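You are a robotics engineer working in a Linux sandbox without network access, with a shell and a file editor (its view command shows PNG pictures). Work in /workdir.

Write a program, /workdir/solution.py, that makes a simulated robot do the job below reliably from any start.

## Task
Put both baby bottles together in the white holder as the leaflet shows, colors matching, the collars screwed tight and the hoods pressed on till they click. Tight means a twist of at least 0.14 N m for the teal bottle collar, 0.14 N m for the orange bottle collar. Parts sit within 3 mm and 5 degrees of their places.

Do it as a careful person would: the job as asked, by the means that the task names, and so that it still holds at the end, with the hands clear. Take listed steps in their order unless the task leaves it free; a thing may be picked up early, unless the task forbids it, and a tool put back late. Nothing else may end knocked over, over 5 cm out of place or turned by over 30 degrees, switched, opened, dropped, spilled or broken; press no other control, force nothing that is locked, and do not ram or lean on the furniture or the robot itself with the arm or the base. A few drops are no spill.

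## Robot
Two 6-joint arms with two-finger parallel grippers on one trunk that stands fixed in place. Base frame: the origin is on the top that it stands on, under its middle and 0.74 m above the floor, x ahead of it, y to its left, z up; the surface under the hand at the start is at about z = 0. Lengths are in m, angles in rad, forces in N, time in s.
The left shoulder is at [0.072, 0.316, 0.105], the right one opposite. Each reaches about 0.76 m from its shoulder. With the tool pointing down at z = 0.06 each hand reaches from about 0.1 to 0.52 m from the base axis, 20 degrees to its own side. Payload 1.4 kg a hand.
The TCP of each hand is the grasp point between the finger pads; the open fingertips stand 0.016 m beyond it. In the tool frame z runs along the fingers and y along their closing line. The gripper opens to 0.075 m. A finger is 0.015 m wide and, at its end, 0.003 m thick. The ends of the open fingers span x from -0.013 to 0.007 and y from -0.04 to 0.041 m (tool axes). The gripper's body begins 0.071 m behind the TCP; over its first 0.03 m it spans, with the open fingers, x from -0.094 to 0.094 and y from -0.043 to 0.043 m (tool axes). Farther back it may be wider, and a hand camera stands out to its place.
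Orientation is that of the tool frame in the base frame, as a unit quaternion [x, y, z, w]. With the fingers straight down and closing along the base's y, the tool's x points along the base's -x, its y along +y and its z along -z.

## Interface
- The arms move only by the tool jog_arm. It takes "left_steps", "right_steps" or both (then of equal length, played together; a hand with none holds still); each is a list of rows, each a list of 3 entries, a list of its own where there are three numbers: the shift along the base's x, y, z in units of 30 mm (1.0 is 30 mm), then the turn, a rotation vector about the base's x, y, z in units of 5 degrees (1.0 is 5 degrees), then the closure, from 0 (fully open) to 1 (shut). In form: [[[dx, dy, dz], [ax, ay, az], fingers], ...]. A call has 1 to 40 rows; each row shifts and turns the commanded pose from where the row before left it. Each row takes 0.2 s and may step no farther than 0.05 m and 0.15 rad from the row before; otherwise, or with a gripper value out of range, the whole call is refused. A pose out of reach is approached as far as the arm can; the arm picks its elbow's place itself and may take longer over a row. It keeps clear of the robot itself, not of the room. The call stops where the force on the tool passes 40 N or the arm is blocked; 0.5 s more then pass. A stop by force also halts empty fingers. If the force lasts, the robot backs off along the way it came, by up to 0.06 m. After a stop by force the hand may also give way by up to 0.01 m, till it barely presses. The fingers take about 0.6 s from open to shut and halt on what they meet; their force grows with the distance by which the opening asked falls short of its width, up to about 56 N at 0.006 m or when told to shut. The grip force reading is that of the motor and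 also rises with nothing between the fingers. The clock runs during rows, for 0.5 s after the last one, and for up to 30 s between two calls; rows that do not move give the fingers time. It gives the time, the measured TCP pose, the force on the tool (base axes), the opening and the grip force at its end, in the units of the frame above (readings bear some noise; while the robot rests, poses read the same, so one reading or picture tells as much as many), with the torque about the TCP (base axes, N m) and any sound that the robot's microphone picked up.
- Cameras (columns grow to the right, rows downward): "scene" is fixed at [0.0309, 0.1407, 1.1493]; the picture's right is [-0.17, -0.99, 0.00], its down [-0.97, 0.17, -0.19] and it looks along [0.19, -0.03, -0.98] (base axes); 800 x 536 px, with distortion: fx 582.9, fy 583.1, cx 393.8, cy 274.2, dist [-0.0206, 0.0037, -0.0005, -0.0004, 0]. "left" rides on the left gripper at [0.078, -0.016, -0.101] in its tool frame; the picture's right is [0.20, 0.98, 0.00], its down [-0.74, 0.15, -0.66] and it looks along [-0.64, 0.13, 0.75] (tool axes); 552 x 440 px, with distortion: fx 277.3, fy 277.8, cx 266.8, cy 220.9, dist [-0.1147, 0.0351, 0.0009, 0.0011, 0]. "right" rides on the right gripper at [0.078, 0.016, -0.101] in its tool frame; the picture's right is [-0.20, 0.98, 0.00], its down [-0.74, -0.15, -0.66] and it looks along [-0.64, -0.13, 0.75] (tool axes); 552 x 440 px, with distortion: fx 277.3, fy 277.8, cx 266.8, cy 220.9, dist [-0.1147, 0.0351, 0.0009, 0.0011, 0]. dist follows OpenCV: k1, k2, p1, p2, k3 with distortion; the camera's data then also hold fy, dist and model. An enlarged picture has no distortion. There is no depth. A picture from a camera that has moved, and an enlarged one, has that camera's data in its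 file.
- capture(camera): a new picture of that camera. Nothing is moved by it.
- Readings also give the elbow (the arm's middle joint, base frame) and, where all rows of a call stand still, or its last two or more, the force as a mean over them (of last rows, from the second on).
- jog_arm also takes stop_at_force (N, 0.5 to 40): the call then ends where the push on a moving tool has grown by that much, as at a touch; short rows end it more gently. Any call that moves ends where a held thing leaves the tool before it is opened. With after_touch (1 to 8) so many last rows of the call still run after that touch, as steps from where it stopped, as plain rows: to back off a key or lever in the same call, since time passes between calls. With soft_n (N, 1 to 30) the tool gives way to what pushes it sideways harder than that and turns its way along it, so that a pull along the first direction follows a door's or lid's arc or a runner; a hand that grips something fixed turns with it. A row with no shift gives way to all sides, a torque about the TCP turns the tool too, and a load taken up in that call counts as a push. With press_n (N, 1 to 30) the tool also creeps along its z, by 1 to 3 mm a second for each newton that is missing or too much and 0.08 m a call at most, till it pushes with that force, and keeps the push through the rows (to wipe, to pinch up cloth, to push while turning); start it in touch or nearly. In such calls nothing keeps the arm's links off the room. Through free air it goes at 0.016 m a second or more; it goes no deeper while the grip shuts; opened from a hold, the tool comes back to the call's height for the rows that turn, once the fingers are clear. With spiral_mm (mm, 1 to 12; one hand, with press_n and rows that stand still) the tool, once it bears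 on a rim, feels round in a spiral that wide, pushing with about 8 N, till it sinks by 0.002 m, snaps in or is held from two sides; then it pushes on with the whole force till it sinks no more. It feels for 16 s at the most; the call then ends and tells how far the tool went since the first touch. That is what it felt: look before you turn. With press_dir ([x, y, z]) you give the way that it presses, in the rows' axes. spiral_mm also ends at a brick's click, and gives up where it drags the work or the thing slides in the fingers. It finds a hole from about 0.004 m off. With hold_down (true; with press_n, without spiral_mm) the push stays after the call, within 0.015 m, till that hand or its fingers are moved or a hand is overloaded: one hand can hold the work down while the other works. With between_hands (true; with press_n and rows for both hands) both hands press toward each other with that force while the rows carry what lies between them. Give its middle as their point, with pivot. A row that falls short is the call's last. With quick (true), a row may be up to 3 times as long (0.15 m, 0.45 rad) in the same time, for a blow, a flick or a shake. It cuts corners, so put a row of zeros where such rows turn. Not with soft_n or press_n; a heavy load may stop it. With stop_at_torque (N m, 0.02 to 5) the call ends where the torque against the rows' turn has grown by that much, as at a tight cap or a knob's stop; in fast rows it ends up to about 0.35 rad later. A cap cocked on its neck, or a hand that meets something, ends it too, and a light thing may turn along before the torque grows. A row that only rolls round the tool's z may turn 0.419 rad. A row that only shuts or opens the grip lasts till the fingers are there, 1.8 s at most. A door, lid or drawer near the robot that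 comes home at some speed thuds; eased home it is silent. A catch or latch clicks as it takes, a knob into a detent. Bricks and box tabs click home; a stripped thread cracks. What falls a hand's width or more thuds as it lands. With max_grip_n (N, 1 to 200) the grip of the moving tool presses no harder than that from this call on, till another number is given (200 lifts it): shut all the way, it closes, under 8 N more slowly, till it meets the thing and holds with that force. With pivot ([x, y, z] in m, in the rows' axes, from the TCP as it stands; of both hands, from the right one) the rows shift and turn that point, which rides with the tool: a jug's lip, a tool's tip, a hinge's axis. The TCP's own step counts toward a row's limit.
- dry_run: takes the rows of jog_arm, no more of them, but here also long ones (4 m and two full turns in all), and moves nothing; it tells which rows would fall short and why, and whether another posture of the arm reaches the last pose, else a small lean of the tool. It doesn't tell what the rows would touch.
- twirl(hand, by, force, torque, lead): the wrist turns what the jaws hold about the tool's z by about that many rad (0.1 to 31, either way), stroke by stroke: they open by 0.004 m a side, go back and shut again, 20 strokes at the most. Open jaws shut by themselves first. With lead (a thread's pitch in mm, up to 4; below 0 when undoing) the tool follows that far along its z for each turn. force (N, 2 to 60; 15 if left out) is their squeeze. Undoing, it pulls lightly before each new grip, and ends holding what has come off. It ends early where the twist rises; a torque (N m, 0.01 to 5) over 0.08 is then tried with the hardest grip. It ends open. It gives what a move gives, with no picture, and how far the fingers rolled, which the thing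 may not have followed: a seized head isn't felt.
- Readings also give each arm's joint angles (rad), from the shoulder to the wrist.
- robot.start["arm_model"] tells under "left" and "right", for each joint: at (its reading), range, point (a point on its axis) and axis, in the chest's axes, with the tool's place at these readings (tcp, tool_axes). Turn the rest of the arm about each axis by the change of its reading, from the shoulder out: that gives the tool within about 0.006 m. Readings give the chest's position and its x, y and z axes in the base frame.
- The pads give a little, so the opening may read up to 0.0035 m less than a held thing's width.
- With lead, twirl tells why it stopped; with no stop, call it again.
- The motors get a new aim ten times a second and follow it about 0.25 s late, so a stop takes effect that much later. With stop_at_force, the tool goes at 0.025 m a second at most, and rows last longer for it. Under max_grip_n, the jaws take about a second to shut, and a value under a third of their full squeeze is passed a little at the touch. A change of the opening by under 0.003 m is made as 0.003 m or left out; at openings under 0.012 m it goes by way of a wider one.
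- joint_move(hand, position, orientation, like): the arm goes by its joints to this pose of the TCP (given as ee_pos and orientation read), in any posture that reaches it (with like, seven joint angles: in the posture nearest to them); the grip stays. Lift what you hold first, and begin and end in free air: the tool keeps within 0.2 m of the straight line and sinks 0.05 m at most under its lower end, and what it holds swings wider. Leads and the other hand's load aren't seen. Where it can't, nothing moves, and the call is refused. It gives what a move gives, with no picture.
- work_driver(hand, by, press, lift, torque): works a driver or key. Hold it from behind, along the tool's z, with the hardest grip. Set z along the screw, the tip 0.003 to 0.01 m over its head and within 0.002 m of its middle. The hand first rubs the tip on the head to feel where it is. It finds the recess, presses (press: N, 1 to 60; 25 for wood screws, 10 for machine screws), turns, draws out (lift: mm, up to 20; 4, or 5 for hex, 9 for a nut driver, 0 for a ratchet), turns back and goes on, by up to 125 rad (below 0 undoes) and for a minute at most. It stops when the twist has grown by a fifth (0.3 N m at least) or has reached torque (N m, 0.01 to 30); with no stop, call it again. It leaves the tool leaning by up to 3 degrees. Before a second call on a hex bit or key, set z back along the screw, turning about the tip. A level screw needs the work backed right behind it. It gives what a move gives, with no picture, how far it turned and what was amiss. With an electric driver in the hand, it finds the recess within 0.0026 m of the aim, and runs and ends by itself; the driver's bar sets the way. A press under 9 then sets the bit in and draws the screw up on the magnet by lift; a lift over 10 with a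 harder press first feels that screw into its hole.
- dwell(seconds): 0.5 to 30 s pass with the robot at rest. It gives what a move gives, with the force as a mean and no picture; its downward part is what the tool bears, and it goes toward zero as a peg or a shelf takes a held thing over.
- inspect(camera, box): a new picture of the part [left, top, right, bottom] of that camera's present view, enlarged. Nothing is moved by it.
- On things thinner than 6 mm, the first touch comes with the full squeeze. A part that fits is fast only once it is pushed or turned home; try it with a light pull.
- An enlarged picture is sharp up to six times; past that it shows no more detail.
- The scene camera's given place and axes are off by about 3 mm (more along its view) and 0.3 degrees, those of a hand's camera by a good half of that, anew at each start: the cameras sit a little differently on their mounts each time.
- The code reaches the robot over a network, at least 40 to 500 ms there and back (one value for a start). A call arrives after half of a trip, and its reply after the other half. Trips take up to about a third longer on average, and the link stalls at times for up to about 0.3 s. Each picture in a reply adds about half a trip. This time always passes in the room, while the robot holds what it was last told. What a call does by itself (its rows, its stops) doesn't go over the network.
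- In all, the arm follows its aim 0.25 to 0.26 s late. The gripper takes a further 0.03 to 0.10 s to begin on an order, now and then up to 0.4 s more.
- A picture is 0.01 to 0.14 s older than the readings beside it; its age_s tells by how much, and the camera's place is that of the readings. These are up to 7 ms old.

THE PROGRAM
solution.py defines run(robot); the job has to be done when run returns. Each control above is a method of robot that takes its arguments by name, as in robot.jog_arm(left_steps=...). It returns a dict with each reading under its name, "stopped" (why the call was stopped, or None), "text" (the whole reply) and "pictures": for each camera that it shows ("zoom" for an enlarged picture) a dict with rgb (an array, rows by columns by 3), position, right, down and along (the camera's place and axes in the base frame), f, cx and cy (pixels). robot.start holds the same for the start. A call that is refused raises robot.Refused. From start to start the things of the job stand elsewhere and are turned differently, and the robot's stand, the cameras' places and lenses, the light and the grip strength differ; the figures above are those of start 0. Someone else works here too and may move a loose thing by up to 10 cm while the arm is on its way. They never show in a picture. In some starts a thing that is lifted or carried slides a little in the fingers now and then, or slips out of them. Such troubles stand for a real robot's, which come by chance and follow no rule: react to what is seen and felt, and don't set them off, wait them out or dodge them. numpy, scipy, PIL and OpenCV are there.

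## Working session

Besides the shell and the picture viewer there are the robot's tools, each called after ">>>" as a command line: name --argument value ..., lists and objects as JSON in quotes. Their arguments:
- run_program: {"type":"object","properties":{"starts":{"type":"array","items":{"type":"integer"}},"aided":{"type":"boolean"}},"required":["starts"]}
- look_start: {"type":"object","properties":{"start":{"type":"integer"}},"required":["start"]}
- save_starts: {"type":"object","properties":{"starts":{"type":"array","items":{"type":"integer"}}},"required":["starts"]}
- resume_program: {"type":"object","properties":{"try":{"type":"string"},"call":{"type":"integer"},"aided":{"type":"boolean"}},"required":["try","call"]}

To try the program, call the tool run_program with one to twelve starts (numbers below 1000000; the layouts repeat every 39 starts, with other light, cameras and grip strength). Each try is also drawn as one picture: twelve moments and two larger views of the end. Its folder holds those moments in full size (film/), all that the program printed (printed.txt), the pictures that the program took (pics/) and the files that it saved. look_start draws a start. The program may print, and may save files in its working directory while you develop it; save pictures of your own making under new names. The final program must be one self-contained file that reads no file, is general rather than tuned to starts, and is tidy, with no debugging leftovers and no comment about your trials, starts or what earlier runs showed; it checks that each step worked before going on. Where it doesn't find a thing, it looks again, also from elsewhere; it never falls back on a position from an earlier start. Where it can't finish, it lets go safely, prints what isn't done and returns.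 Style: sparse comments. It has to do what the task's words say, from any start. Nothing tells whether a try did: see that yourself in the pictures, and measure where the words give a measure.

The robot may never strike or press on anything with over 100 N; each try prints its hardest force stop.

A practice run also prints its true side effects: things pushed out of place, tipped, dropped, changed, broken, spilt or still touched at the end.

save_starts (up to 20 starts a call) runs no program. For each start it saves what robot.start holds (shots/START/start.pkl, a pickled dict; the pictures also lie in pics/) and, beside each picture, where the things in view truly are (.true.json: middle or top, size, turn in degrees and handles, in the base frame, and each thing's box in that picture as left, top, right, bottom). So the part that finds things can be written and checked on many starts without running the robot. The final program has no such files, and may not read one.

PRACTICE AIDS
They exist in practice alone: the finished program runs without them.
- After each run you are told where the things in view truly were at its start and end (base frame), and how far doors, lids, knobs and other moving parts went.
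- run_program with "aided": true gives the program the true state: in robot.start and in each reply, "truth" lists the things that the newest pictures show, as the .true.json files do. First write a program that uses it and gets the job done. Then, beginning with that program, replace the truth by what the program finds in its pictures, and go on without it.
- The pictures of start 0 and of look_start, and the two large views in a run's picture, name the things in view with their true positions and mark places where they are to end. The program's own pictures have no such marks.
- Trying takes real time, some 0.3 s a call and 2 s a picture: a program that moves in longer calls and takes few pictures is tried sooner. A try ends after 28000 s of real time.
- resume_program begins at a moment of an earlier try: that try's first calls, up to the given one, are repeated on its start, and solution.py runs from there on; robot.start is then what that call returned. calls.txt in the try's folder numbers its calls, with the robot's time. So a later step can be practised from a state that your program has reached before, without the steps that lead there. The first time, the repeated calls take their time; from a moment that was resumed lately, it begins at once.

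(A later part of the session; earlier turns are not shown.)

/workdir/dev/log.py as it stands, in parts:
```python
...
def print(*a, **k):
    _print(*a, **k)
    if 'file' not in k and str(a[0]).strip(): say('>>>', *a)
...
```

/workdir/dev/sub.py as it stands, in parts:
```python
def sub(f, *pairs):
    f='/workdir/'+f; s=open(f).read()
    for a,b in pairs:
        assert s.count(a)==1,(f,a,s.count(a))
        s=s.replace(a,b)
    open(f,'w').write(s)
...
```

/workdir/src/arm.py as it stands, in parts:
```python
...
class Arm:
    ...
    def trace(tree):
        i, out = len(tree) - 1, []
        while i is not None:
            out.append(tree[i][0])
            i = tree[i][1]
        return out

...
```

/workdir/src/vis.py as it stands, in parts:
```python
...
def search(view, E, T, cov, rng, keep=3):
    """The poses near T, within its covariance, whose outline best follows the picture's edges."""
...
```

```bash
cd /workdir && cat src/job.py; cat dev/log.py; cat mk res tr vw tpall
```

```text
class Hands(Planner):
    """Takes parts, keeps track of them in the fingers and sets them down."""

    def spot(self, arm, part):
        """Find a loose part where it was thought to be."""
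        wide = loose(part.T, 7, 4, 8, 7)
        if self.see(self.close_up(arm.side, [part], 0.025), part, wide):
            return
        part.refute()
        raise Trouble(f'the {part.name} is not where it was')

    def take(self, arm, part, lean):
        self.park(self.partner(arm))
        self.fingers(arm, part.span)
        for attempt in range(3):
            score, tools = self.ways_to_take(arm, part, part.T, lean)
            if score.max() < 0:
                raise Trouble(f'no way to grip the {part.name}')
            near = np.array([gap(T, self.tool(arm))[1] for T in tools]) * min(attempt, 1)
            tool, rise = tools[np.argmax(np.where(score > 0, score - near, -9))], part.headroom(part.T)
            far, turned = gap(lifted(tool, rise), self.tool(arm))
            if attempt and far < 0.015 and turned < 0.2:
                break
            self.travel(arm, arm.solve(lifted(tool, rise))[0], floor=carry(part.T, part.outline())[:, 2].max())
            self.spot(arm, part)
        if not self.check_table():
            raise Trouble('a part has been moved')
        self.line(arm, lifted(tool, rise))
        self.line(arm, lifted(tool, 0.016))
        part.failed.append(tool)
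        if not self.lower(arm, tool):
            raise Trouble(f'the fingers do not get round the {part.name}')
        self.settle(arm, tool, 0.001)
        self.fingers(arm, 0, part.squeeze)
        if not part.width - 0.011 < arm.opening < part.width + 0.004:
            part.cov = loose(part.T, 6, 2, 10, 3)
            raise Trouble(f'missed the {part.name}')
        part.failed.pop()
        self.attach(arm, part)
        self.line(arm, lifted(self.tool(arm), rise))
        self.watch(arm, part)

    def attach(self, arm, part):
        """The fingers centre the part and square its axis to the closing line."""
        T = inv(self.tool(arm)) @ part.T
        middle, z = carry(T, part.level * UP) * [1, 0, 1], unit(T[:3, 2] * [1, 0, 1])
        part.hand, part.T = arm, pose(np.stack([np.cross([0, 1, 0], z), [0, 1, 0], z], 1), middle - part.level * z)
        part.cov = part.spread(1.2, 0.5, 1.2, 0.7, 1.5)

    def watch(self, arm, part, view=None):
        """Make sure of the held part, which may have slid in the fingers."""
        if arm.opening < 0.005:
            self.dropped(part)
        view = view or self.close_up(arm.side, [part], 0.02)
        part.cov = part.cov + part.spread(0.4, 0.1, 0.4, 0.2, 0.7)
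        if not any(self.see(view, part, part.spread(mm, 1, mm, 2, 2 * mm)) for mm in (4, 10)):
            raise Trouble(f'the {part.name} does not show in the fingers')

    def bring(self, arm, part, seat):
        """Carry the held part to hang above the seat; gives its axes there."""
        self.park(self.partner(arm))
        score, poses = self.ways_to_put(arm, part, seat, inv(part.T))
        if score.max() < 0:
            raise Trouble(f'no way to set the {part.name} down')
        T = poses[np.argmax(score)]
        self.travel(arm, arm.solve(lifted(T, seat.rise) @ inv(part.T))[0], speed=0.7)
        return T[:3, :3]

    def let_go(self, arm, part):
        if arm.opening < 0.005:
            self.dropped(part)
        part.rest(self.where(part))
        part.cov = loose(part.T, 3, 1.5, 4, 2)
        self.fingers(arm, part.span)
        self.line(arm, lifted(self.tool(arm), part.headroom(part.T)))

    def set_down(self, arm, part, T):
        """Leave the held part on the table at T."""
        axes = self.bring(arm, part, Seat(T, 0.03))
        self.watch(arm, part)
        self.line(arm, pose(axes, T[:3, 3] + 0.018 * UP) @ inv(part.T))
        self.lower(arm, pose(axes, T[:3, 3] + 0.001 * UP) @ inv(part.T))
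        self.let_go(arm, part)

    def set_aside(self, arm, part):
        """Leave the held part at a free spot nearby, standing if that can be done."""
        options, here = [], self.where(part)[:3, 3]
        for k, rest in enumerate(part.attitudes()):
            for T in self.free_spots(part, rest[:3, :3])[:40]:
                score = self.ways_to_put(arm, part, Seat(T, 0.03), inv(part.T))[0].max()
                if score > 0:
                    options.append((score - 2 * k - np.linalg.norm(T[:3, 3] - here), T))
        if not options:
            raise Trouble(f'no room for the {part.name}')
        T = max(options, key=lambda o: o[0])[1]
        axes = self.bring(arm, part, Seat(T, 0.03))
        self.lower(arm, pose(axes, T[:3, 3] + 0.001 * UP) @ inv(part.T))
        self.let_go(arm, part)


class Job(Hands):
    # Heights above its place at which a part is first lined up, looked at again and let go.
    APPROACH = {'bottle': (0.045, 0.034, 0.001), 'vent': (None, 0.035, 0.011), 'teat': (0.025, 0.014, 0.001),
                'collar': (0.06, 0.022, 0.0), 'hood': (0.055, 0.02, 0.0)}
    TIGHT = 0.2

    def seat(self, part, stack):
        if not stack.members:
            stack.T = self.cal.holder() @ standing([stack.x, 0, stack.FLOOR])
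        return Seat(stack.above(stack.height(part)), self.APPROACH[part.kind][0] or part.shape.height + 0.005, stack.members)

    def see_stack(self, view, stack):
        stack.steady()
        return self.see(view, stack, loose(stack.T, 5, 1, 0, 1))

    def line_up(self, arm, part, stack):
        """Look at the held part and at its place."""
        view = self.close_up(arm.side, [part] + [stack] * bool(stack.members), 0.02)
        self.watch(arm, part, view)
        there = self.see_stack(view, stack) if stack.members else None
        for camera in (arm.side, 'scene'):
            if there is None:
                self.cal.loosen(1)
                there = self.look_at_holder(camera)
        if there is False:
            raise Trouble(f'the place of the {part.name} is not where it was')

    def place(self, arm, part, stack):
        _, near, drop = self.APPROACH[part.kind]
        axes = self.bring(arm, part, self.seat(part, stack))
        tool = lambda z, x=0, y=0: pose(axes, self.seat(part, stack).T[:3, 3] + axes @ [x, y, z]) @ inv(part.T)
        self.line_up(arm, part, stack)
        self.line(arm, tool(self.seat(part, stack).rise - 0.004))
        for aside in 0.0025 * np.array([[0, 0], [1, 0], [-1, 0], [0, 1], [0, -1]]):
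            self.line(arm, tool(near))
            self.line_up(arm, part, stack)
            self.settle(arm, tool(near - 0.003, *aside), 0.001)
            if self.lower(arm, tool(drop, *aside)):
                return self.let_go(arm, part)
        self.line(arm, tool(self.seat(part, stack).rise))
        raise Trouble(f'the {part.name} does not go down')

    def sits(self, arm, part, stack):
        """Whether the part is seen to be in its place, from where the hand is or from elsewhere."""
        for attempt in range(3):
            part.T, part.cov = self.seat(part, stack).T, part.spread(1.2, 1.2, 0.7, 1, 1)
            if attempt:
                Q, _ = self.viewpoints(arm, carry(part.T, part.outline()[-28:]), 0.16, 0.3, part)
                if len(Q):
                    self.travel(arm, self.rng.choice(Q))
            view = self.close_up(arm.side, [part, stack] if stack.members else [part], 0.02)
            if stack.members and self.see_stack(view, stack):
                part.T = self.seat(part, stack).T
            if self.see(view, part, part.spread(4, 4, 6, 9, 9)):
                miss = carry(part.T, part.level * UP) - carry(self.seat(part, stack).T, part.level * UP)
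                if np.hypot(*miss[:2]) < 0.0045 and abs(miss[2]) < 0.003 and part.T[2, 2] > np.cos(np.radians(4.5)):
                    return True
                if attempt:
                    return False
        part.lose(part.T)
        return False

    def mount(self, step):
        """Put one part of this step in its place, the one that is easiest to get there."""
        options = []
        for stack in [s for s in self.stacks if len(s.members) == step]:
            for part in [p for p in self.parts if p.name == stack.parts[step].name and not p.seated and p.T is not None]:
                if not any(plan.score > 0.9 for plan, _, _ in options):
                    options.append((self.plan(part, self.seat(part, stack)), part, stack))
        if not options:
            raise Trouble(f'a {self.stacks[0].parts[step].kind} is not to be found')
        plan, part, stack = max(options, key=lambda o: o[0].score)
        if not (arm := plan.arm):
            part.refute()
            raise Trouble(f'no way to get the {part.name} to its place')
        part.use(plan.hold)
        self.take(arm, part, plan.lean)
        if plan.relay is not None:
            return self.set_down(arm, part, plan.relay)
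        self.heard = ''
        self.place(arm, part, stack)
        if not self.sits(arm, part, stack):
            raise Trouble(f'the {part.name} does not sit right')
        if not stack.members:
            stack.T = part.T
        part.seated, stack.members[part] = True, stack.height(part)
        stack.steady()

    def straddle(self, arm, stack, grip):
        """Bring the open fingers round the stack's top; grip gives their pose from the stack as last seen."""
        self.park(self.partner(arm))
        self.fingers(arm, 0.075)
        hovers = lifted(grip(), 0.04) @ pose(rot(np.arange(0, 0.7, 0.1)[:, None] * [0, -1, 0]), np.zeros(3))
        Q, free = arm.solve(hovers)
        self.travel(arm, Q[np.argmax(np.minimum(free, 0.08))])
        if not self.see_stack(self.close_up(arm.side, [stack], 0.02), stack):
            raise Trouble(f'the {stack.colour} bottle does not show')
        self.line(arm, lifted(grip(), 0.003))
        self.settle(arm, grip(), 0.001)
        return hovers[np.argmax(np.minimum(free, 0.08))]

    def clamp(self, arm, part, force):
        self.fingers(arm, 0, force)
        if abs(arm.opening - part.width) > 0.006:
            raise Trouble(f'missed the {part.name}')

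    def stroke(self, arm, part, poses, push):
        """Grip the part and turn it through the poses while pushing it down; gives the twist felt at the end."""
        self.settle(arm, poses[0], 0.0015)
        self.clamp(arm, part, min(2 * push + 8, 52))
        Q = arm.solve(poses)[0]
        pressed = arm.leaning(Q, push)
        stopped = self.follow(arm, np.array([Q[0], pressed[0]]), 0.2) or self.follow(arm, pressed, 0.75)
        twist = self.now[arm.side + '_torque'][2]
        if not stopped:
            self.follow(arm, np.array([pressed[-1], Q[-1]]), 0.2)
        self.fingers(arm, 0.075)
        if stopped:
            raise Trouble(f'stopped while turning the {part.name} ({stopped})')
        return twist

    def sunk(self, arm, stack, part):
        """How far the part is seen to lie below the height at which it was set on the stack."""
        view = self.close_up(arm.side, [stack], 0.02)
        stack.members[part] = z = stack.height(part) - stack.TRAVEL / 2
        stack.steady()
        part.cov = part.spread(2, 2, 3, 1, 1)
        if self.see(view, part, part.spread(4, 4, 5, 3, 3)):
            return stack.FLOOR + z + stack.TRAVEL / 2 - part.T[2, 3]

    def screw(self, stack):
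        """Turn the collar stroke by stroke. Pressed onto the holder the bottle holds still, and it slips before the thread can strip."""
        collar = list(stack.members)[-1]
        frame = lambda turned: stack.above(stack.height(collar) - 0.006 - min(turned * stack.PITCH / (2 * np.pi), stack.TRAVEL))
        arm, lean, headings = self.sweep(stack, collar, frame(7))
        poses = lambda: np.array([frame(stack.turned + headings[0] - h) @ collar.grasp(h, lean) for h in headings])
        middle, twists, push = len(headings) // 2, [], 14
        hover = self.straddle(arm, stack, lambda: poses()[middle])
        self.glide(arm, poses()[middle::-1], 0.9)
        while True:
            twists.append(self.stroke(arm, collar, poses(), push))
            stack.turned += headings[0] - headings[-1]
            if stack.turned < 10 or stack.running is None:
                stack.running = min(np.median(twists), 0.15)
            tight = stack.turned > 11 and twists[-1] - stack.running > self.TIGHT
            if tight or stack.turned > 36:
                break
            push = min(push + 4 * (stack.turned > 11.5), 30)
            self.glide(arm, poses()[::-1], 1.0)
        self.glide(arm, poses()[:middle - 1:-1], 0.9)
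        self.line(arm, hover)
        sunk = self.sunk(arm, stack, collar)
        stack.members[collar] = stack.height(collar) - stack.TRAVEL
        stack.steady()
        if max(twists) - stack.running < 0.15:
            stack.turned = 0.0
            raise Trouble(f'the {collar.name} does not get tight')
        stack.fast.add(collar)

    def press(self, stack):
        """Grip the hood and push it down harder and harder till it clicks."""
        hood = list(stack.members)[-1]
        arm, lean, heading = self.stiffest(stack, hood)
        hover = self.straddle(arm, stack, lambda: stack.above(stack.height(hood)) @ hood.grasp(heading, lean))
        self.clamp(arm, hood, 48)
        aim = q = self.joints(arm)
        for force in range(10, 60, 5):
            if 'snap' in self.heard or self.now[arm.side + '_force'][2] > 35:
                break
            last, aim = aim, arm.leaning(q, force)
            if self.follow(arm, np.array([last, aim]), 0.2):
                aim = self.joints(arm)
                break
        self.follow(arm, np.array([aim, self.joints(arm)]), 0.2)
        self.fingers(arm, 0.075)
        self.line(arm, hover)
        if 'snap' not in self.heard:
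            raise Trouble(f'the {hood.name} does not click')
        stack.members[hood] -= 0.0015
        stack.fast.add(hood)

    def advance(self):
        """Do the next thing that the leaflet shows; false when there is none."""
        for stack in self.stacks:
            for part in list(stack.members)[-1:]:
                if part.kind in ('collar', 'hood') and part not in stack.fast:
                    (self.screw if part.kind == 'collar' else self.press)(stack)
                    return True
        step = min(len(stack.members) for stack in self.stacks)
        if step < 5:
            self.mount(step)
        return step < 5

    def free_hands(self):
        for arm in self.arms.values():
            part = self.held(arm)
            if part and arm.opening > 0.005:
                self.set_aside(arm, part)
            elif part:
                part.lose(self.where(part))
            self.fingers(arm, 0.075)

    def undone(self):
        out = []
        for stack in self.stacks:
            out += [f'the {part.name} is not on the {stack.colour} side' for part in stack.parts[len(stack.members):]]
            out += [f'the {part.name} is not fast' for part in stack.members if part.kind in ('collar', 'hood') and part not in stack.fast]
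        return out

    def work(self):
        troubles = 0
        while troubles < 7:
            try:
                self.free_hands()
                self.survey()
                while self.advance():
                    pass
                break
            except (Trouble, self.robot.Refused) as trouble:
                troubles += 1
                print('Trouble:', trouble)
        for arm in self.arms.values():
            self.park(arm)
        print('Not done: ' + '; '.join(self.undone()) if self.undone() else 'Both bottles are together.')


def run(robot):
    job = Job(robot)
    job.rise()
    job.work()


import io, os, pickle, time, traceback, base64, zlib
np.set_printoptions(suppress=True, linewidth=200)
TR = open('trace.txt', 'w'); os.makedirs('v', exist_ok=True)
G = dict(calls=0, depth=0, view=0, truth={}, job=None, im=None)
TN = {'tall bottle': 'tall baby bottle', 'short bottle': 'short baby bottle', 'tall vent': 'long vent tube', 'short vent': 'short vent tube', 'teat': 'wide teat'}
def tname(name): return TN.get(name) or name.replace(' ', ' bottle ')
def say(*a):
    print('%4d %4.0f %s' % (G['calls'], G['job'].now['t'] if G['job'] else 0, ' ' * G['depth']) + ' '.join(map(str, a)), file=TR, flush=True)
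def mm(v): return '(%s)' % ','.join('%.0f' % (1000 * x) for x in v)
def mm1(v): return '(%s)' % ','.join('%.1f' % (1000 * x) for x in v)
def short(a):
    if isinstance(a, Part): return a.name
    if isinstance(a, Stack): return a.colour + '-stack'
    if isinstance(a, Plan): return short((a.score, a.arm, a.lean, a.relay)) + ' w%s' % (a.hold and a.hold[2])
    if isinstance(a, Arm): return a.side[0].upper()
    if isinstance(a, (float, np.floating)): return '%.2f' % a
    if isinstance(a, (bool, np.bool_, int, str)) or a is None: return str(a)
    if isinstance(a, np.ndarray) and a.shape == (4, 4): return mm(a[:3, 3])
    if isinstance(a, np.ndarray) and a.shape == (3,): return mm(a)
    if isinstance(a, np.ndarray) and a.ndim == 1: return '[%d]' % len(a)
    if isinstance(a, (tuple, list)) and len(a) < 6: return ' '.join(map(short, a))
    return '_'
def off(job, body):
    part = body if isinstance(body, Part) else next(iter(body.members), None)
    if part is None or part.T is None: return '-'
    T = job.where(part); mid = carry(T, [0, 0, part.shape.height / 2]); tilt = np.degrees(np.arccos(T[2, 2].clip(-1, 1)))
    s = '%s t%.0f' % (mm(mid), tilt)
    c = G['truth'].get(tname(part.name))
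    if c:
        o = min(c, key=lambda o: np.linalg.norm(o['centre'] - mid)); s += ' err%s T%d' % (mm(mid - o['centre']), o['tilt'])
    if part.hand is not None:
        s += ' in%s %.0f' % (mm1(carry(part.T, part.level * UP)), np.degrees(np.arctan2(part.T[0, 2], -part.T[2, 2])))
    return s
def flush_view():
    if G['im'] is not None:
        im = G['im']; k = min(1, 640 / max(im.shape[:2]))
        cv2.imwrite('v/%03d.jpg' % G['view'], cv2.resize(im, None, fx=k, fy=k, interpolation=cv2.INTER_AREA)[..., ::-1]); G['im'] = None
def around(cls, name):
    def deco(f):
        old = getattr(cls, name); setattr(cls, name, lambda self, *a, **k: f(old, self, *a, **k))
    return deco
@around(Rig, 'call')
def _(old, self, control, **k):
    G['job'] = self; r = old(self, control, **k); G['calls'] += 1
    if r.get('pictures') and r.get('truth'):
        for n in {o['name'] for o in r['truth']}: G['truth'][n] = [o for o in r['truth'] if o['name'] == n]
    if r.get('stopped') or r.get('heard'): say('!!', r.get('stopped'), r.get('heard'))
    return r
@around(Rig, 'picture')
def _(old, self, *a, **k):
    flush_view(); v = old(self, *a, **k); G['view'] += 1; G['im'] = v.rgb.copy(); v.number = G['view']; return v
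@around(Rig, 'fit')
def _(old, self, view, shape, T, cov, target=None):
    f = old(self, view, shape, T, cov, target); G['fits'] = G.get('fits', '') + ' q%.2f/%.2f' % (f.quality, f.seen)
    if G['im'] is not None and G['im'].shape == view.rgb.shape:
        E = f.visible(f.T)[0]
        if len(E):
            for q in image_edges(view, E, f.T)[0]: cv2.circle(G['im'], tuple(np.clip(np.round(q), -99, 9999).astype(int).tolist()), 1, (255, 0, 255) if f.quality > 0.4 else (255, 0, 0), -1)
    return f
@around(Rig, 'see')
def _(old, self, view, body, *a, **k):
    G['fits'] = ''; r = old(self, view, body, *a, **k); say('see', short(body), 'v%d' % view.number, view.name[0], r, G['fits'], off(self, body)); return r
@around(Rig, 'see_holder')
def _(old, self, view):
    G['fits'] = ''; r = old(self, view); h = self.cal.holder()[:3, 3]; o = G['truth'].get('bottle holder')
    say('holder v%d' % view.number, view.name[0], r, G['fits'], 's%.0f' % getattr(self.cal, 'surprise', 0), mm(h[:2]), 'err' + mm(h[:2] - o[0]['centre'][:2]) if o else ''); return r
@around(Rig, 'fingers')
def _(old, self, arm, opening, *a, **k):
    old(self, arm, opening, *a, **k)
    if opening == 0 and a[0] < 25: say('shut %.1f' % (1000 * arm.opening))
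@around(Rig, 'lower')
def _(old, self, arm, T):
    r = old(self, arm, T); say('lower', r, mm1(self.tool(arm)[:3, 3] - T[:3, 3]), np.round(self.now[arm.side + '_force'])); return r
@around(Scout, 'read')
def _(old, self, chart, *a, **k):
    before, n, t = self.missing(), len(self.guesses), time.process_time(); rgb = chart.rgb.copy()
    G['charts'] = G.get('charts', 0) + 1
    cv2.imwrite('v/chart%d.jpg' % G['charts'], rgb[..., ::-1], [cv2.IMWRITE_JPEG_QUALITY, 97]); np.savez_compressed('v/chart%d' % G['charts'], eye=chart.T[:3, 3], known=np.packbits(chart.known))
    old(self, chart, *a, **k)
    say('read chart%d %.0fs' % (G['charts'], time.process_time() - t), ' '.join('%s%.2f' % (k[0], v) for k, v in self.shares.items()), 'others', len(self.others), 'missing:', [p.name for p in self.missing()], 'guess:', [s.name + mm(s.T[:2, 3]) for s in self.guesses[n:]])
    for p in before:
        if p.T is not None: say(' +', p.name, off(self, p))
class Saver(pickle.Pickler):
    def persistent_id(self, o):
        if isinstance(o, type) and globals().get(o.__name__) is o: return o.__name__
        if o is G['job'].robot: return 'robot'
        if isinstance(o, np.ndarray) and o.size > 200000 and o is not getattr(G['job'].table, 'table', None): return 'none'
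def save_state(job):
    b = io.BytesIO(); now = job.now; job.now = {k: v for k, v in now.items() if k != 'pictures'}
    job.lens = {k: v for k, v in job.lens.items()}; Saver(b).dump(job); job.now = now; open('v/state%d.bin' % G['calls'], 'wb').write(zlib.compress(b.getvalue(), 1))
def load_state(robot, data, calls):
    class Loader(pickle.Unpickler):
        def persistent_load(self, i): return robot if i == 'robot' else None if i == 'none' else globals()[i]
    job = Loader(io.BytesIO(zlib.decompress(base64.b64decode(data)))).load(); job.now = {**job.now, **robot.start}; G['calls'] = calls; return job
def traced(name, keep=False):
    cls = next(c for c in Job.__mro__ if name in c.__dict__)
    @around(cls, name)
    def _(old, self, *a, **k):
        G['job'] = self
        if keep: save_state(self)
        if name != 'advance': say(name, *map(short, a)); G['depth'] += 1
        try:
            r = old(self, *a, **k)
            if r is not None and name != 'advance' and short(r) != '_': say('->', short(r))
            return r
        finally: G['depth'] -= name != 'advance'
for _n in 'overview peer calibrate plan take set_down set_aside place sits sweep screw stiffest press'.split(): traced(_n)
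@around(Job, 'stroke')
def _(old, self, arm, part, poses, push):
    r = old(self, arm, part, poses, push); say('stroke', push, '%.2f' % r); return r
@around(Job, 'sunk')
def _(old, self, *a):
    r = old(self, *a); say('sunk', r and '%.1f' % (1000 * r)); return r
for _n in ('advance', 'survey'): traced(_n, True)
_print = print
def print(*a, **k):
    _print(*a, **k)
    if 'file' not in k and str(a[0]).strip(): say('>>>', *a)
_run = run
def run(robot):
    try:
        if 'STATE' in globals(): load_state(robot, *STATE).work()
        else: _run(robot)
    except Exception: print(traceback.format_exc()[-900:])
    finally: flush_view(); say('end'); _print(' ' * 3000)
#!/bin/sh
cd /workdir; cat src/kin.py src/vis.py src/arm.py src/cal.py src/parts.py src/find.py src/rig.py src/scout.py src/plan.py src/job.py "$@" > solution.py; python -m py_compile solution.py
#!/bin/sh
# res RUNFOLDER CALL [extra files]: build a solution that goes on from that state
cd /workdir; d=$1; c=$2; shift; shift
python -c "import base64;print('\nSTATE = (%r, $c)' % base64.b64encode(open('runs/$d/v/state$c.bin','rb').read()))" > dev/_state.py
./mk "$@" dev/log.py dev/_state.py
#!/bin/sh
# tr RUNFOLDER [grep pattern]
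grep -E "${2:-.}" /workdir/runs/$1/trace.txt | sed 's/True/Y/; s/False/N/' | cut -c1-${3:-200}
#!/usr/bin/env python
# vw RUNFOLDER cols width idx...
import sys,cv2,numpy as np
sys.path.insert(0,'/workdir/dev'); from mont import mont
d,cols,w=sys.argv[1],int(sys.argv[2]),int(sys.argv[3]); ims=[]
for a in sys.argv[4:]:
    im=cv2.imread('/workdir/runs/%s/v/%s.jpg'%(d,'%03d'%int(a) if a.isdigit() else a)); k=w/max(im.shape[:2])
    im=cv2.resize(im,None,fx=k,fy=k,interpolation=cv2.INTER_AREA); cv2.putText(im,a,(3,14),0,.5,(255,255,0),2); ims.append(im)
mont(ims,'/tmp/m.png',cols)
#!/bin/sh
export OMP_NUM_THREADS=1; cd /workdir; (python dev/tp.py $(seq 0 2 38) > /tmp/a.txt 2>&1 & python dev/tp.py $(seq 1 2 38) > /tmp/b.txt 2>&1; wait); sort -n /tmp/a.txt /tmp/b.txt | sed 's/ \. / /g; s/ \. / /g; s/ \. / /g; s/ \.~1[0-9][0-9]//g; s/ \.~[89][05]//g' | grep -E "$1"
```

```bash
cd /workdir && ls runs | tail -12; ./tr 026_start78 'collar|>>>|!!' 170 | head -90
```

```text
022_start43
023_start39
024_start39
025_start43
026_start78
026_start79
026_start80
026_start83
026_start84
026_start85
026_start86
026_start87
  10   10   read chart1 4s l0.79 h0.99 s0.90 others 22 missing: ['short bottle', 'short vent', 'teat', 'orange collar', 'orange hood', 'tall bottle', 'tall vent', 'teat',
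  62   96   read chart2 15s h1.00 l0.81 s0.90 others 17 missing: [] guess: ['short bottle(525,-486)', 'short vent(405,-661)', 'short vent(320,-583)', 'teat(675,-509)', 't
  62   96    + orange collar (241,-83,10) t0 err(-0,2,-0) T0
  62   96    + teal collar (217,51,10) t0 err(-2,2,-0) T0
 162  218 >>> Trouble: the tall bottle does not go down
 383  491 plan orange collar _
 383  491 take L orange collar 0.70
 387  498  see orange collar v96 l Y  q0.66/1.00 q0.66/1.00 (239,-83,9) t0 err(-2,2,-1) T0
 397  508  see orange collar v98 l Y  q0.42/0.92 q0.37/0.89 (240,-84,46) t1 err(-2,1,-0) T0 in(-1.2,0.0,7.3) -40
 397  508 place L orange collar orange-stack
 400  514  see orange collar v99 l Y  q0.43/0.90 q0.43/0.91 (366,89,163) t0 err(-2,3,-0) T0 in(-1.6,0.3,7.6) -40
 400  514 >>> Trouble: the place of the orange collar is not where it was
 400  514 set_aside L orange collar
 413  534 plan orange collar _
 413  534 take R orange collar 0.70
 418  541  see orange collar v102 r Y  q0.68/1.00 q0.66/1.00 (336,-81,8) t1 err(-3,2,-2) T0
 428  552  see orange collar v104 r N  q0.30/0.91 q0.38/0.96 (336,-80,46) t0 err(-4,2,-2) T0 in(0.3,0.0,7.5) -40
 428  552  see orange collar v104 r Y  q0.21/0.91 q0.44/1.00 (362,-72,45) t8 err(22,10,-3) T0 in(-20.4,-1.0,26.2) -48
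 428  552 place R orange collar orange-stack
 432  560  see orange collar v105 r Y  q0.51/0.94 q0.51/0.99 (366,89,161) t1 err(24,6,-0) T8 in(-20.1,-0.5,27.2) -49
 436  565  see orange collar v106 r N  q0.27/0.92 q0.31/0.87 (369,91,131) t3 err(26,6,3) T35 in(-20.1,-0.5,27.2) -49
 436  565  see orange collar v106 r N  q0.27/0.92 q0.39/0.92 (369,91,131) t3 err(26,6,3) T35 in(-20.1,-0.5,27.2) -49
 436  565 >>> Trouble: the orange collar does not show in the fingers
 437  566 set_aside R orange collar
 462  599   read chart3 1s h1.00 l0.81 s0.90 others 17 missing: [] guess: ['orange collar(368,-396)']
 462  599    + orange collar (324,-101,10) t0 err(-1,2,-0) T0
 464  607 plan orange collar _
 464  607 take R orange collar 0.70
 469  615  see orange collar v117 r Y  q0.43/1.00 q0.48/1.00 (321,-99,9) t0 err(-4,4,-1) T0
 479  625  see orange collar v119 r Y  q0.42/0.90 q0.39/0.91 (322,-99,45) t1 err(-3,4,-2) T1 in(-0.1,0.0,8.5) -40
 479  625 place R orange collar orange-stack
 482  630  see orange collar v120 r Y  q0.50/0.90 q0.46/0.90 (364,89,163) t0 err(-2,3,-2) T1 in(-0.2,0.1,8.1) -40
 486  634  see orange collar v121 r Y  q0.57/0.91 q0.57/0.90 (362,89,125) t0 err(-2,3,-2) T0 in(-0.1,0.2,7.8) -40
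 496  643  see orange collar v122 r Y  q0.58/0.84 q0.58/0.84 (363,88,122) t0 err(-1,2,-3) T0 in(0.0,0.2,7.5) -40
 502  649 sits R orange collar orange-stack
 504  650  see orange collar v123 r Y  q0.84/0.75 q0.83/0.75 (369,88,100) t0 err(-1,0,-1) T0
 504  650  sweep orange-stack orange collar (368,88,82)
 573  807  see orange collar v125 l Y  q0.88/0.70 (367,87,93) t0 err(-2,1,-2) T0
 573  807 plan teal collar _
 573  807 take L teal collar 0.70
 577  813  see teal collar v126 l Y  q0.67/1.00 q0.73/1.00 (216,48,9) t0 err(-3,-1,-1) T0
 586  823  see teal collar v128 l Y  q0.50/0.92 q0.48/0.90 (216,48,47) t0 err(-4,-1,-0) T0 in(-1.0,0.2,7.7) -39
 586  823 place L teal collar teal-stack
 589  830  see teal collar v129 l Y  q0.40/0.90 q0.50/0.93 (400,187,210) t1 err(1,-2,-3) T1 in(-3.2,0.9,12.8) -40
 593  834  see teal collar v130 l Y  q0.52/0.82 q0.54/0.83 (397,189,172) t0 err(3,-1,-4) T1 in(-3.4,1.0,13.5) -40
 601  841  see teal collar v131 l Y  q0.55/0.83 q0.55/0.83 (395,188,171) t1 err(2,-2,-4) T1 in(-3.4,1.0,13.7) -40
 607  848 sits L teal collar teal-stack
 609  849  see teal collar v132 l Y  q0.44/0.83 q0.96/0.84 (396,189,152) t22 err(-1,0,-2) T22
 612  852  see teal collar v133 l Y  q0.49/0.86 q0.90/0.85 (398,190,151) t22 err(1,1,-3) T22
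 612  852 >>> Trouble: the teal collar does not sit right
 618  859 plan teal collar _
 618  859 take L teal collar 0.70
 622  864  see teal collar v136 l Y  q0.90/0.81 (396,190,152) t22 err(-1,1,-2) T22
 633  876  see teal collar v138 l Y  q0.49/0.92 q0.49/0.92 (396,190,199) t22 err(-1,1,-0) T22 in(-0.8,0.2,6.9) -40
 633  876 place L teal collar teal-stack
 636  880  see teal collar v139 l Y  q0.37/0.90 q0.50/0.89 (403,190,209) t0 err(4,3,-3) T0 in(-3.1,0.7,12.0) -40
 640  884  see teal collar v140 l Y  q0.50/0.88 q0.50/0.86 (397,191,174) t0 err(4,3,-3) T0 in(-3.2,0.7,12.3) -40
 647  892 sits L teal collar teal-stack
 649  893  see teal collar v141 l Y  q0.25/0.77 q0.54/0.72 (401,187,151) t19 err(-1,2,-2) T20
 652  898  see teal collar v142 l Y  q0.21/0.62 q0.72/0.68 (401,186,151) t20 err(-1,1,-2) T20
 652  898 >>> Trouble: the teal collar does not sit right
 658  905 plan teal collar _
 658  905 take L teal collar 1.40
 662  911  see teal collar v145 l Y  q0.82/0.74 q0.81/0.74 (400,188,152) t20 err(-2,3,-1) T20
 673  922  see teal collar v147 l Y  q0.71/0.84 q0.68/0.84 (400,187,198) t20 err(-2,2,-0) T19 in(-0.8,0.1,6.5) -80
 673  922 place L teal collar teal-stack
 676  927  see teal collar v148 l Y  q0.84/0.93 q0.81/0.93 (397,189,214) t0 err(-3,2,1) T1 in(-1.1,0.4,6.6) -80
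 676  927 >>> Trouble: the place of the teal collar is not where it was
 676  927 set_aside L teal collar
 700  955   read chart4 1s h1.00 l0.81 s0.90 others 21 missing: [] guess: ['teal collar(371,-461)', 'teal collar(230,-326)']
 700  955    + teal collar (329,298,10) t0 err(-1,4,-0) T180
 702  963 plan teal collar _
 702  963 take L teal collar 0.52
 706  968  see teal collar v159 l Y  q0.34/1.00 q0.45/1.00 (329,293,13) t10 err(-1,-1,3) T180
 716  980  see teal collar v161 l N  q0.32/0.93 q0.35/0.92 (329,293,54) t10 err(-0,-1,3) T180 in(-0.4,0.0,7.5) -30
 716  980  see teal collar v161 l N  q0.33/0.93 q0.35/0.95 (329,293,54) t10 err(-0,-1,3) T180 in(-0.4,0.0,7.5) -30
 716  980 >>> Trouble: the teal collar does not show in the fingers
 717  983 >>> Not done: the orange hood is not on the orange side; the teal collar is not on the teal side; the teal hood is not on the teal side
```

```bash
cd /workdir && ./vw 026_start78 4 400 96 98 99 102 104 105 126 128 129 130 147 148
```

```text
(no output)
```

View /tmp/m.png

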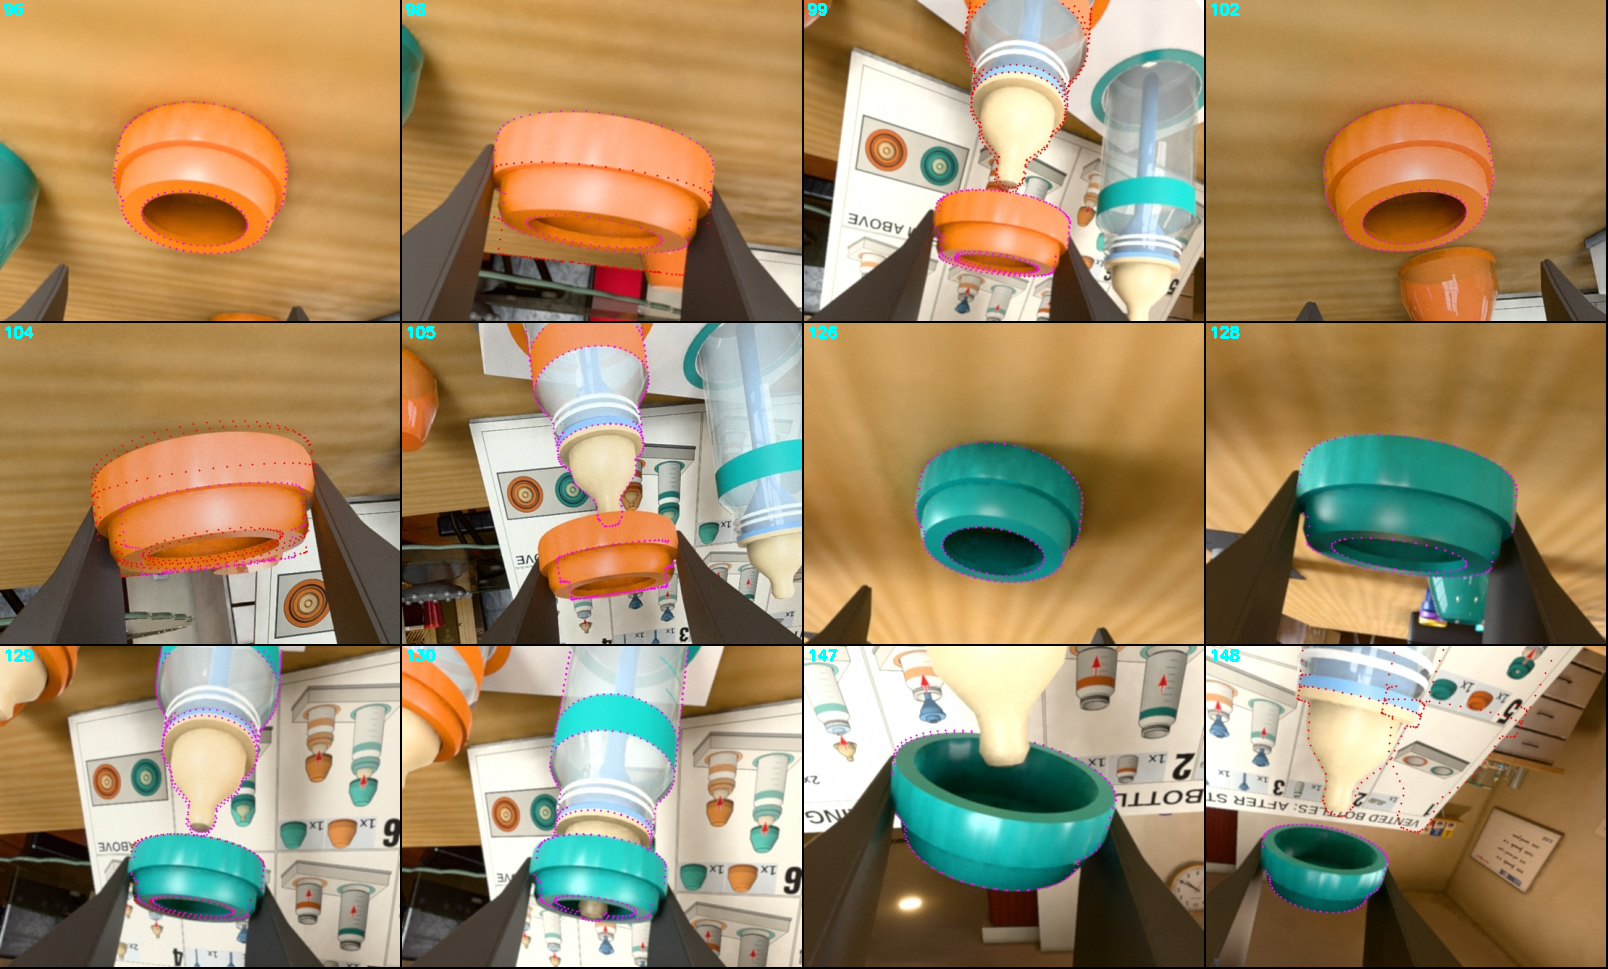

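```bash
cd /workdir && ls runs/026_start78/ runs/026_start78/pics | head -30; sed -n 585,595p runs/026_start78/calls.txt | cut -c1-200; python - <<'E'
import cv2
a=cv2.imread('runs/026_start78/v/129.jpg');print(a.shape)
b=cv2.imread('runs/026_start78/v/128.jpg');print(b.shape)
import numpy as np
A=cv2.resize(a[270:460,170:460],None,fx=3,fy=3,interpolation=cv2.INTER_CUBIC)
B=cv2.resize(b[150:435,120:555],None,fx=2,fy=2,interpolation=cv2.INTER_CUBIC)
cv2.imwrite('/tmp/m.png',np.hstack([A,B]))
E
```

```text
runs/026_start78/:
calls.txt
film
film.png
pics
printed.txt
solution.py
trace.txt
v

runs/026_start78/pics:
000_left.json
000_left.png
000_right.json
000_right.png
000_scene.json
000_scene.png
008_zoom.json
008_zoom.png
009_zoom.json
009_zoom.png
010_zoom.json
010_zoom.png
011_zoom.json
011_zoom.png
012_zoom.json
012_zoom.png
016_zoom.json
016_zoom.png
020_zoom.json
585 822.6 s dwell
586 822.8 s inspect
587 829.0 s jog_arm
588 830.2 s dwell
589 830.3 s inspect
590 831.5 s jog_arm
591 833.1 s jog_arm
592 834.3 s dwell
593 834.4 s inspect
594 835.5 s jog_arm
595 836.3 s jog_arm
(443, 552, 3)
(443, 552, 3)Traceback (most recent call last):
  File "<stdin>", line 7, in <module>
    return _nx.concatenate(arrs, 1, dtype=dtype, casting=casting)
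           ~~~~~~~~~~~~~~~^^^^^^^^^^^^^^^^^^^^^^^^^^^^^^^^^^^^^^^
ValueError: all the input array dimensions except for the concatenation axis must match exactly, but along dimension 0, the array at index 0 has size 519 and the array at index 1 has size 570
```

```bash
cd /workdir && python - <<'E'
import cv2
import numpy as np
a=cv2.imread('runs/026_start78/v/129.jpg');print(a.shape)
b=cv2.imread('runs/026_start78/v/128.jpg');print(b.shape)
A=cv2.resize(a[240:400,160:400],None,fx=3.6,fy=3.6,interpolation=cv2.INTER_CUBIC)
B=cv2.resize(b[120:408,100:500],None,fx=2,fy=2,interpolation=cv2.INTER_CUBIC)
cv2.imwrite('/tmp/m.png',np.hstack([A,B]))
E
```

```text
(443, 552, 3)
(443, 552, 3)
```

View /tmp/m.png

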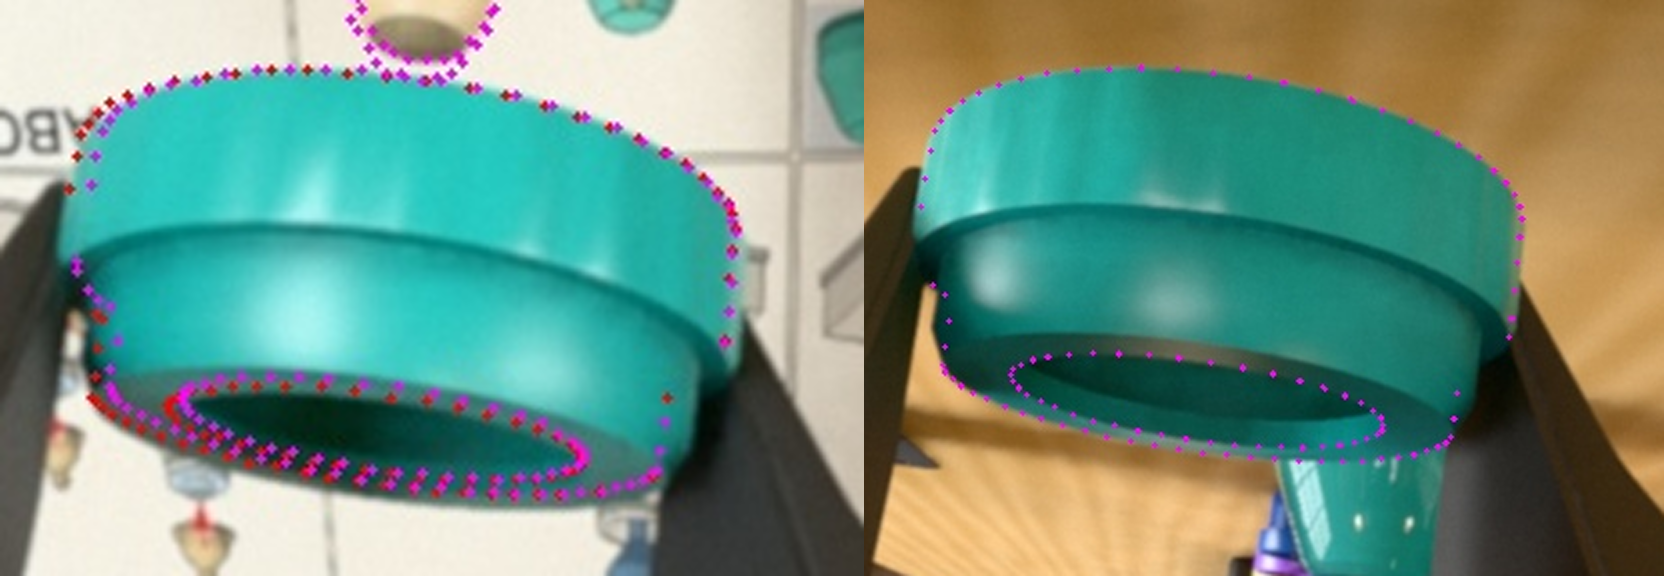

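```bash
cd /workdir && cat > dev/qs.py <<'E'
import re,sys,glob,collections,numpy as np
D=collections.defaultdict(list)
for f in sum((glob.glob('runs/%s*/trace.txt'%p) for p in sys.argv[1:]),[]):
    for l in open(f):
        m=re.search(r'see (.*?) v(\d+) (\w) (\w+) +((?:q[\d./]+ ?)+)',l)
        if m:
            q=max(float(x[1:5]) for x in m[5].split())
            name=m[1] if 'stack' not in m[1] else 'stack'
            name=re.sub('tall |short ','',name)
            D[name,'hand' if ' in(' in l else 'free'].append(q)
for k in sorted(D): print(k,len(D[k]),np.round(np.percentile(D[k],[0,5,25,50,75]),2))
E
python dev/qs.py 026; cat dev/lib.py dev/sub.py; cat runs/026_start78/pics/589_zoom.json | head -c 900
```

```text
('bottle', 'free') 23 [0.57 0.59 0.66 0.73 0.8 ]
('bottle', 'hand') 38 [0.53 0.58 0.66 0.73 0.76]
('orange collar', 'free') 19 [0.48 0.52 0.66 0.74 0.86]
('orange collar', 'hand') 29 [0.31 0.38 0.44 0.52 0.57]
('orange hood', 'free') 6 [0.62 0.64 0.72 0.82 0.85]
('orange hood', 'hand') 9 [0.75 0.78 0.84 0.89 0.92]
('stack', 'free') 143 [0.   0.21 0.65 0.7  0.77]
('teal collar', 'free') 26 [0.3  0.47 0.66 0.73 0.89]
('teal collar', 'hand') 36 [0.35 0.39 0.49 0.52 0.58]
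('teal hood', 'free') 6 [0.61 0.64 0.76 0.88 0.94]
('teal hood', 'hand') 9 [0.69 0.75 0.83 0.88 0.9 ]
('teat', 'free') 23 [0.1  0.37 0.6  0.75 0.84]
('teat', 'hand') 32 [0.3  0.54 0.75 0.77 0.81]
('vent', 'free') 27 [0.48 0.72 0.83 0.94 0.97]
('vent', 'hand') 42 [0.6  0.71 0.78 0.84 0.9 ]
for f in ('src/kin.py','src/vis.py','src/arm.py','src/cal.py','src/parts.py','src/find.py','src/rig.py','src/scout.py','src/plan.py','src/job.py','dev/aid.py'): exec(open(f).read())
import sys; sys.path.insert(0,'dev'); from mont import mont
np.set_printoptions(suppress=True,linewidth=200)
rng=np.random.default_rng(0)
none=lambda P:np.zeros(len(P),bool)
class Fake:
    def __init__(s,n): s.start=pickle.load(open(f'shots/{n}/start.pkl','rb'))
def logview(e):
    v=View(dict(rgb=e['rgb'],f=e['f'],cx=e['c'][0],cy=e['c'][1],right=e['T'][:3,0],down=e['T'][:3,1],along=e['T'][:3,2],position=e['T'][:3,3])); v.name=e['name']; v.q=e['q']; return v
def draw(im,v,shape,T,col=(255,0,255),r=1):
    for q in image_edges(v,shape.edges(inv(T)[:3,3]),T)[0]: cv2.circle(im,tuple(np.clip(np.round(q),-99,9999).astype(int)),r,col,-1)
def sub(f, *pairs):
    f='/workdir/'+f; s=open(f).read()
    for a,b in pairs:
        assert s.count(a)==1,(f,a,s.count(a))
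        s=s.replace(a,b)
    open(f,'w').write(s)
def cut(f, start, end, new):
    f='/workdir/'+f; s=open(f).read(); assert s.count(start)==1,(start,s.count(start)); a=s.index(start); b=s.index(end,a+1) if end else len(s)
    open(f,'w').write(s[:a]+new+s[b:])cat: runs/026_start78/pics/589_zoom.json: No such file or directory
```

```bash
cd /workdir && ls runs/026_start78/pics | wc -l; ls runs/026_start78/pics | tail -8; ls runs/026_start78/v | grep -c jpg; cat runs/026_start78/pics/020_zoom.json | tr -d ' \n'| head -c 900; echo; grep -c inspect runs/026_start78/calls.txt; du -sh runs; df -h /workdir | tail -1
```

```text
328
753_zoom.json
753_zoom.png
760_zoom.json
760_zoom.png
761_zoom.json
761_zoom.png
770_zoom.json
770_zoom.png
165
{"position":[0.0279,0.1179,0.2385],"right":[0.1578,0.9822,-0.1022],"down":[0.2183,0.0662,0.9737],"along":[0.9631,-0.1759,-0.204],"f":822.5,"cx":51.4,"cy":507.4,"age_s":0.032}
160
1.6G	runs
/dev/vda        252G  3.3G   78G   5% /
```

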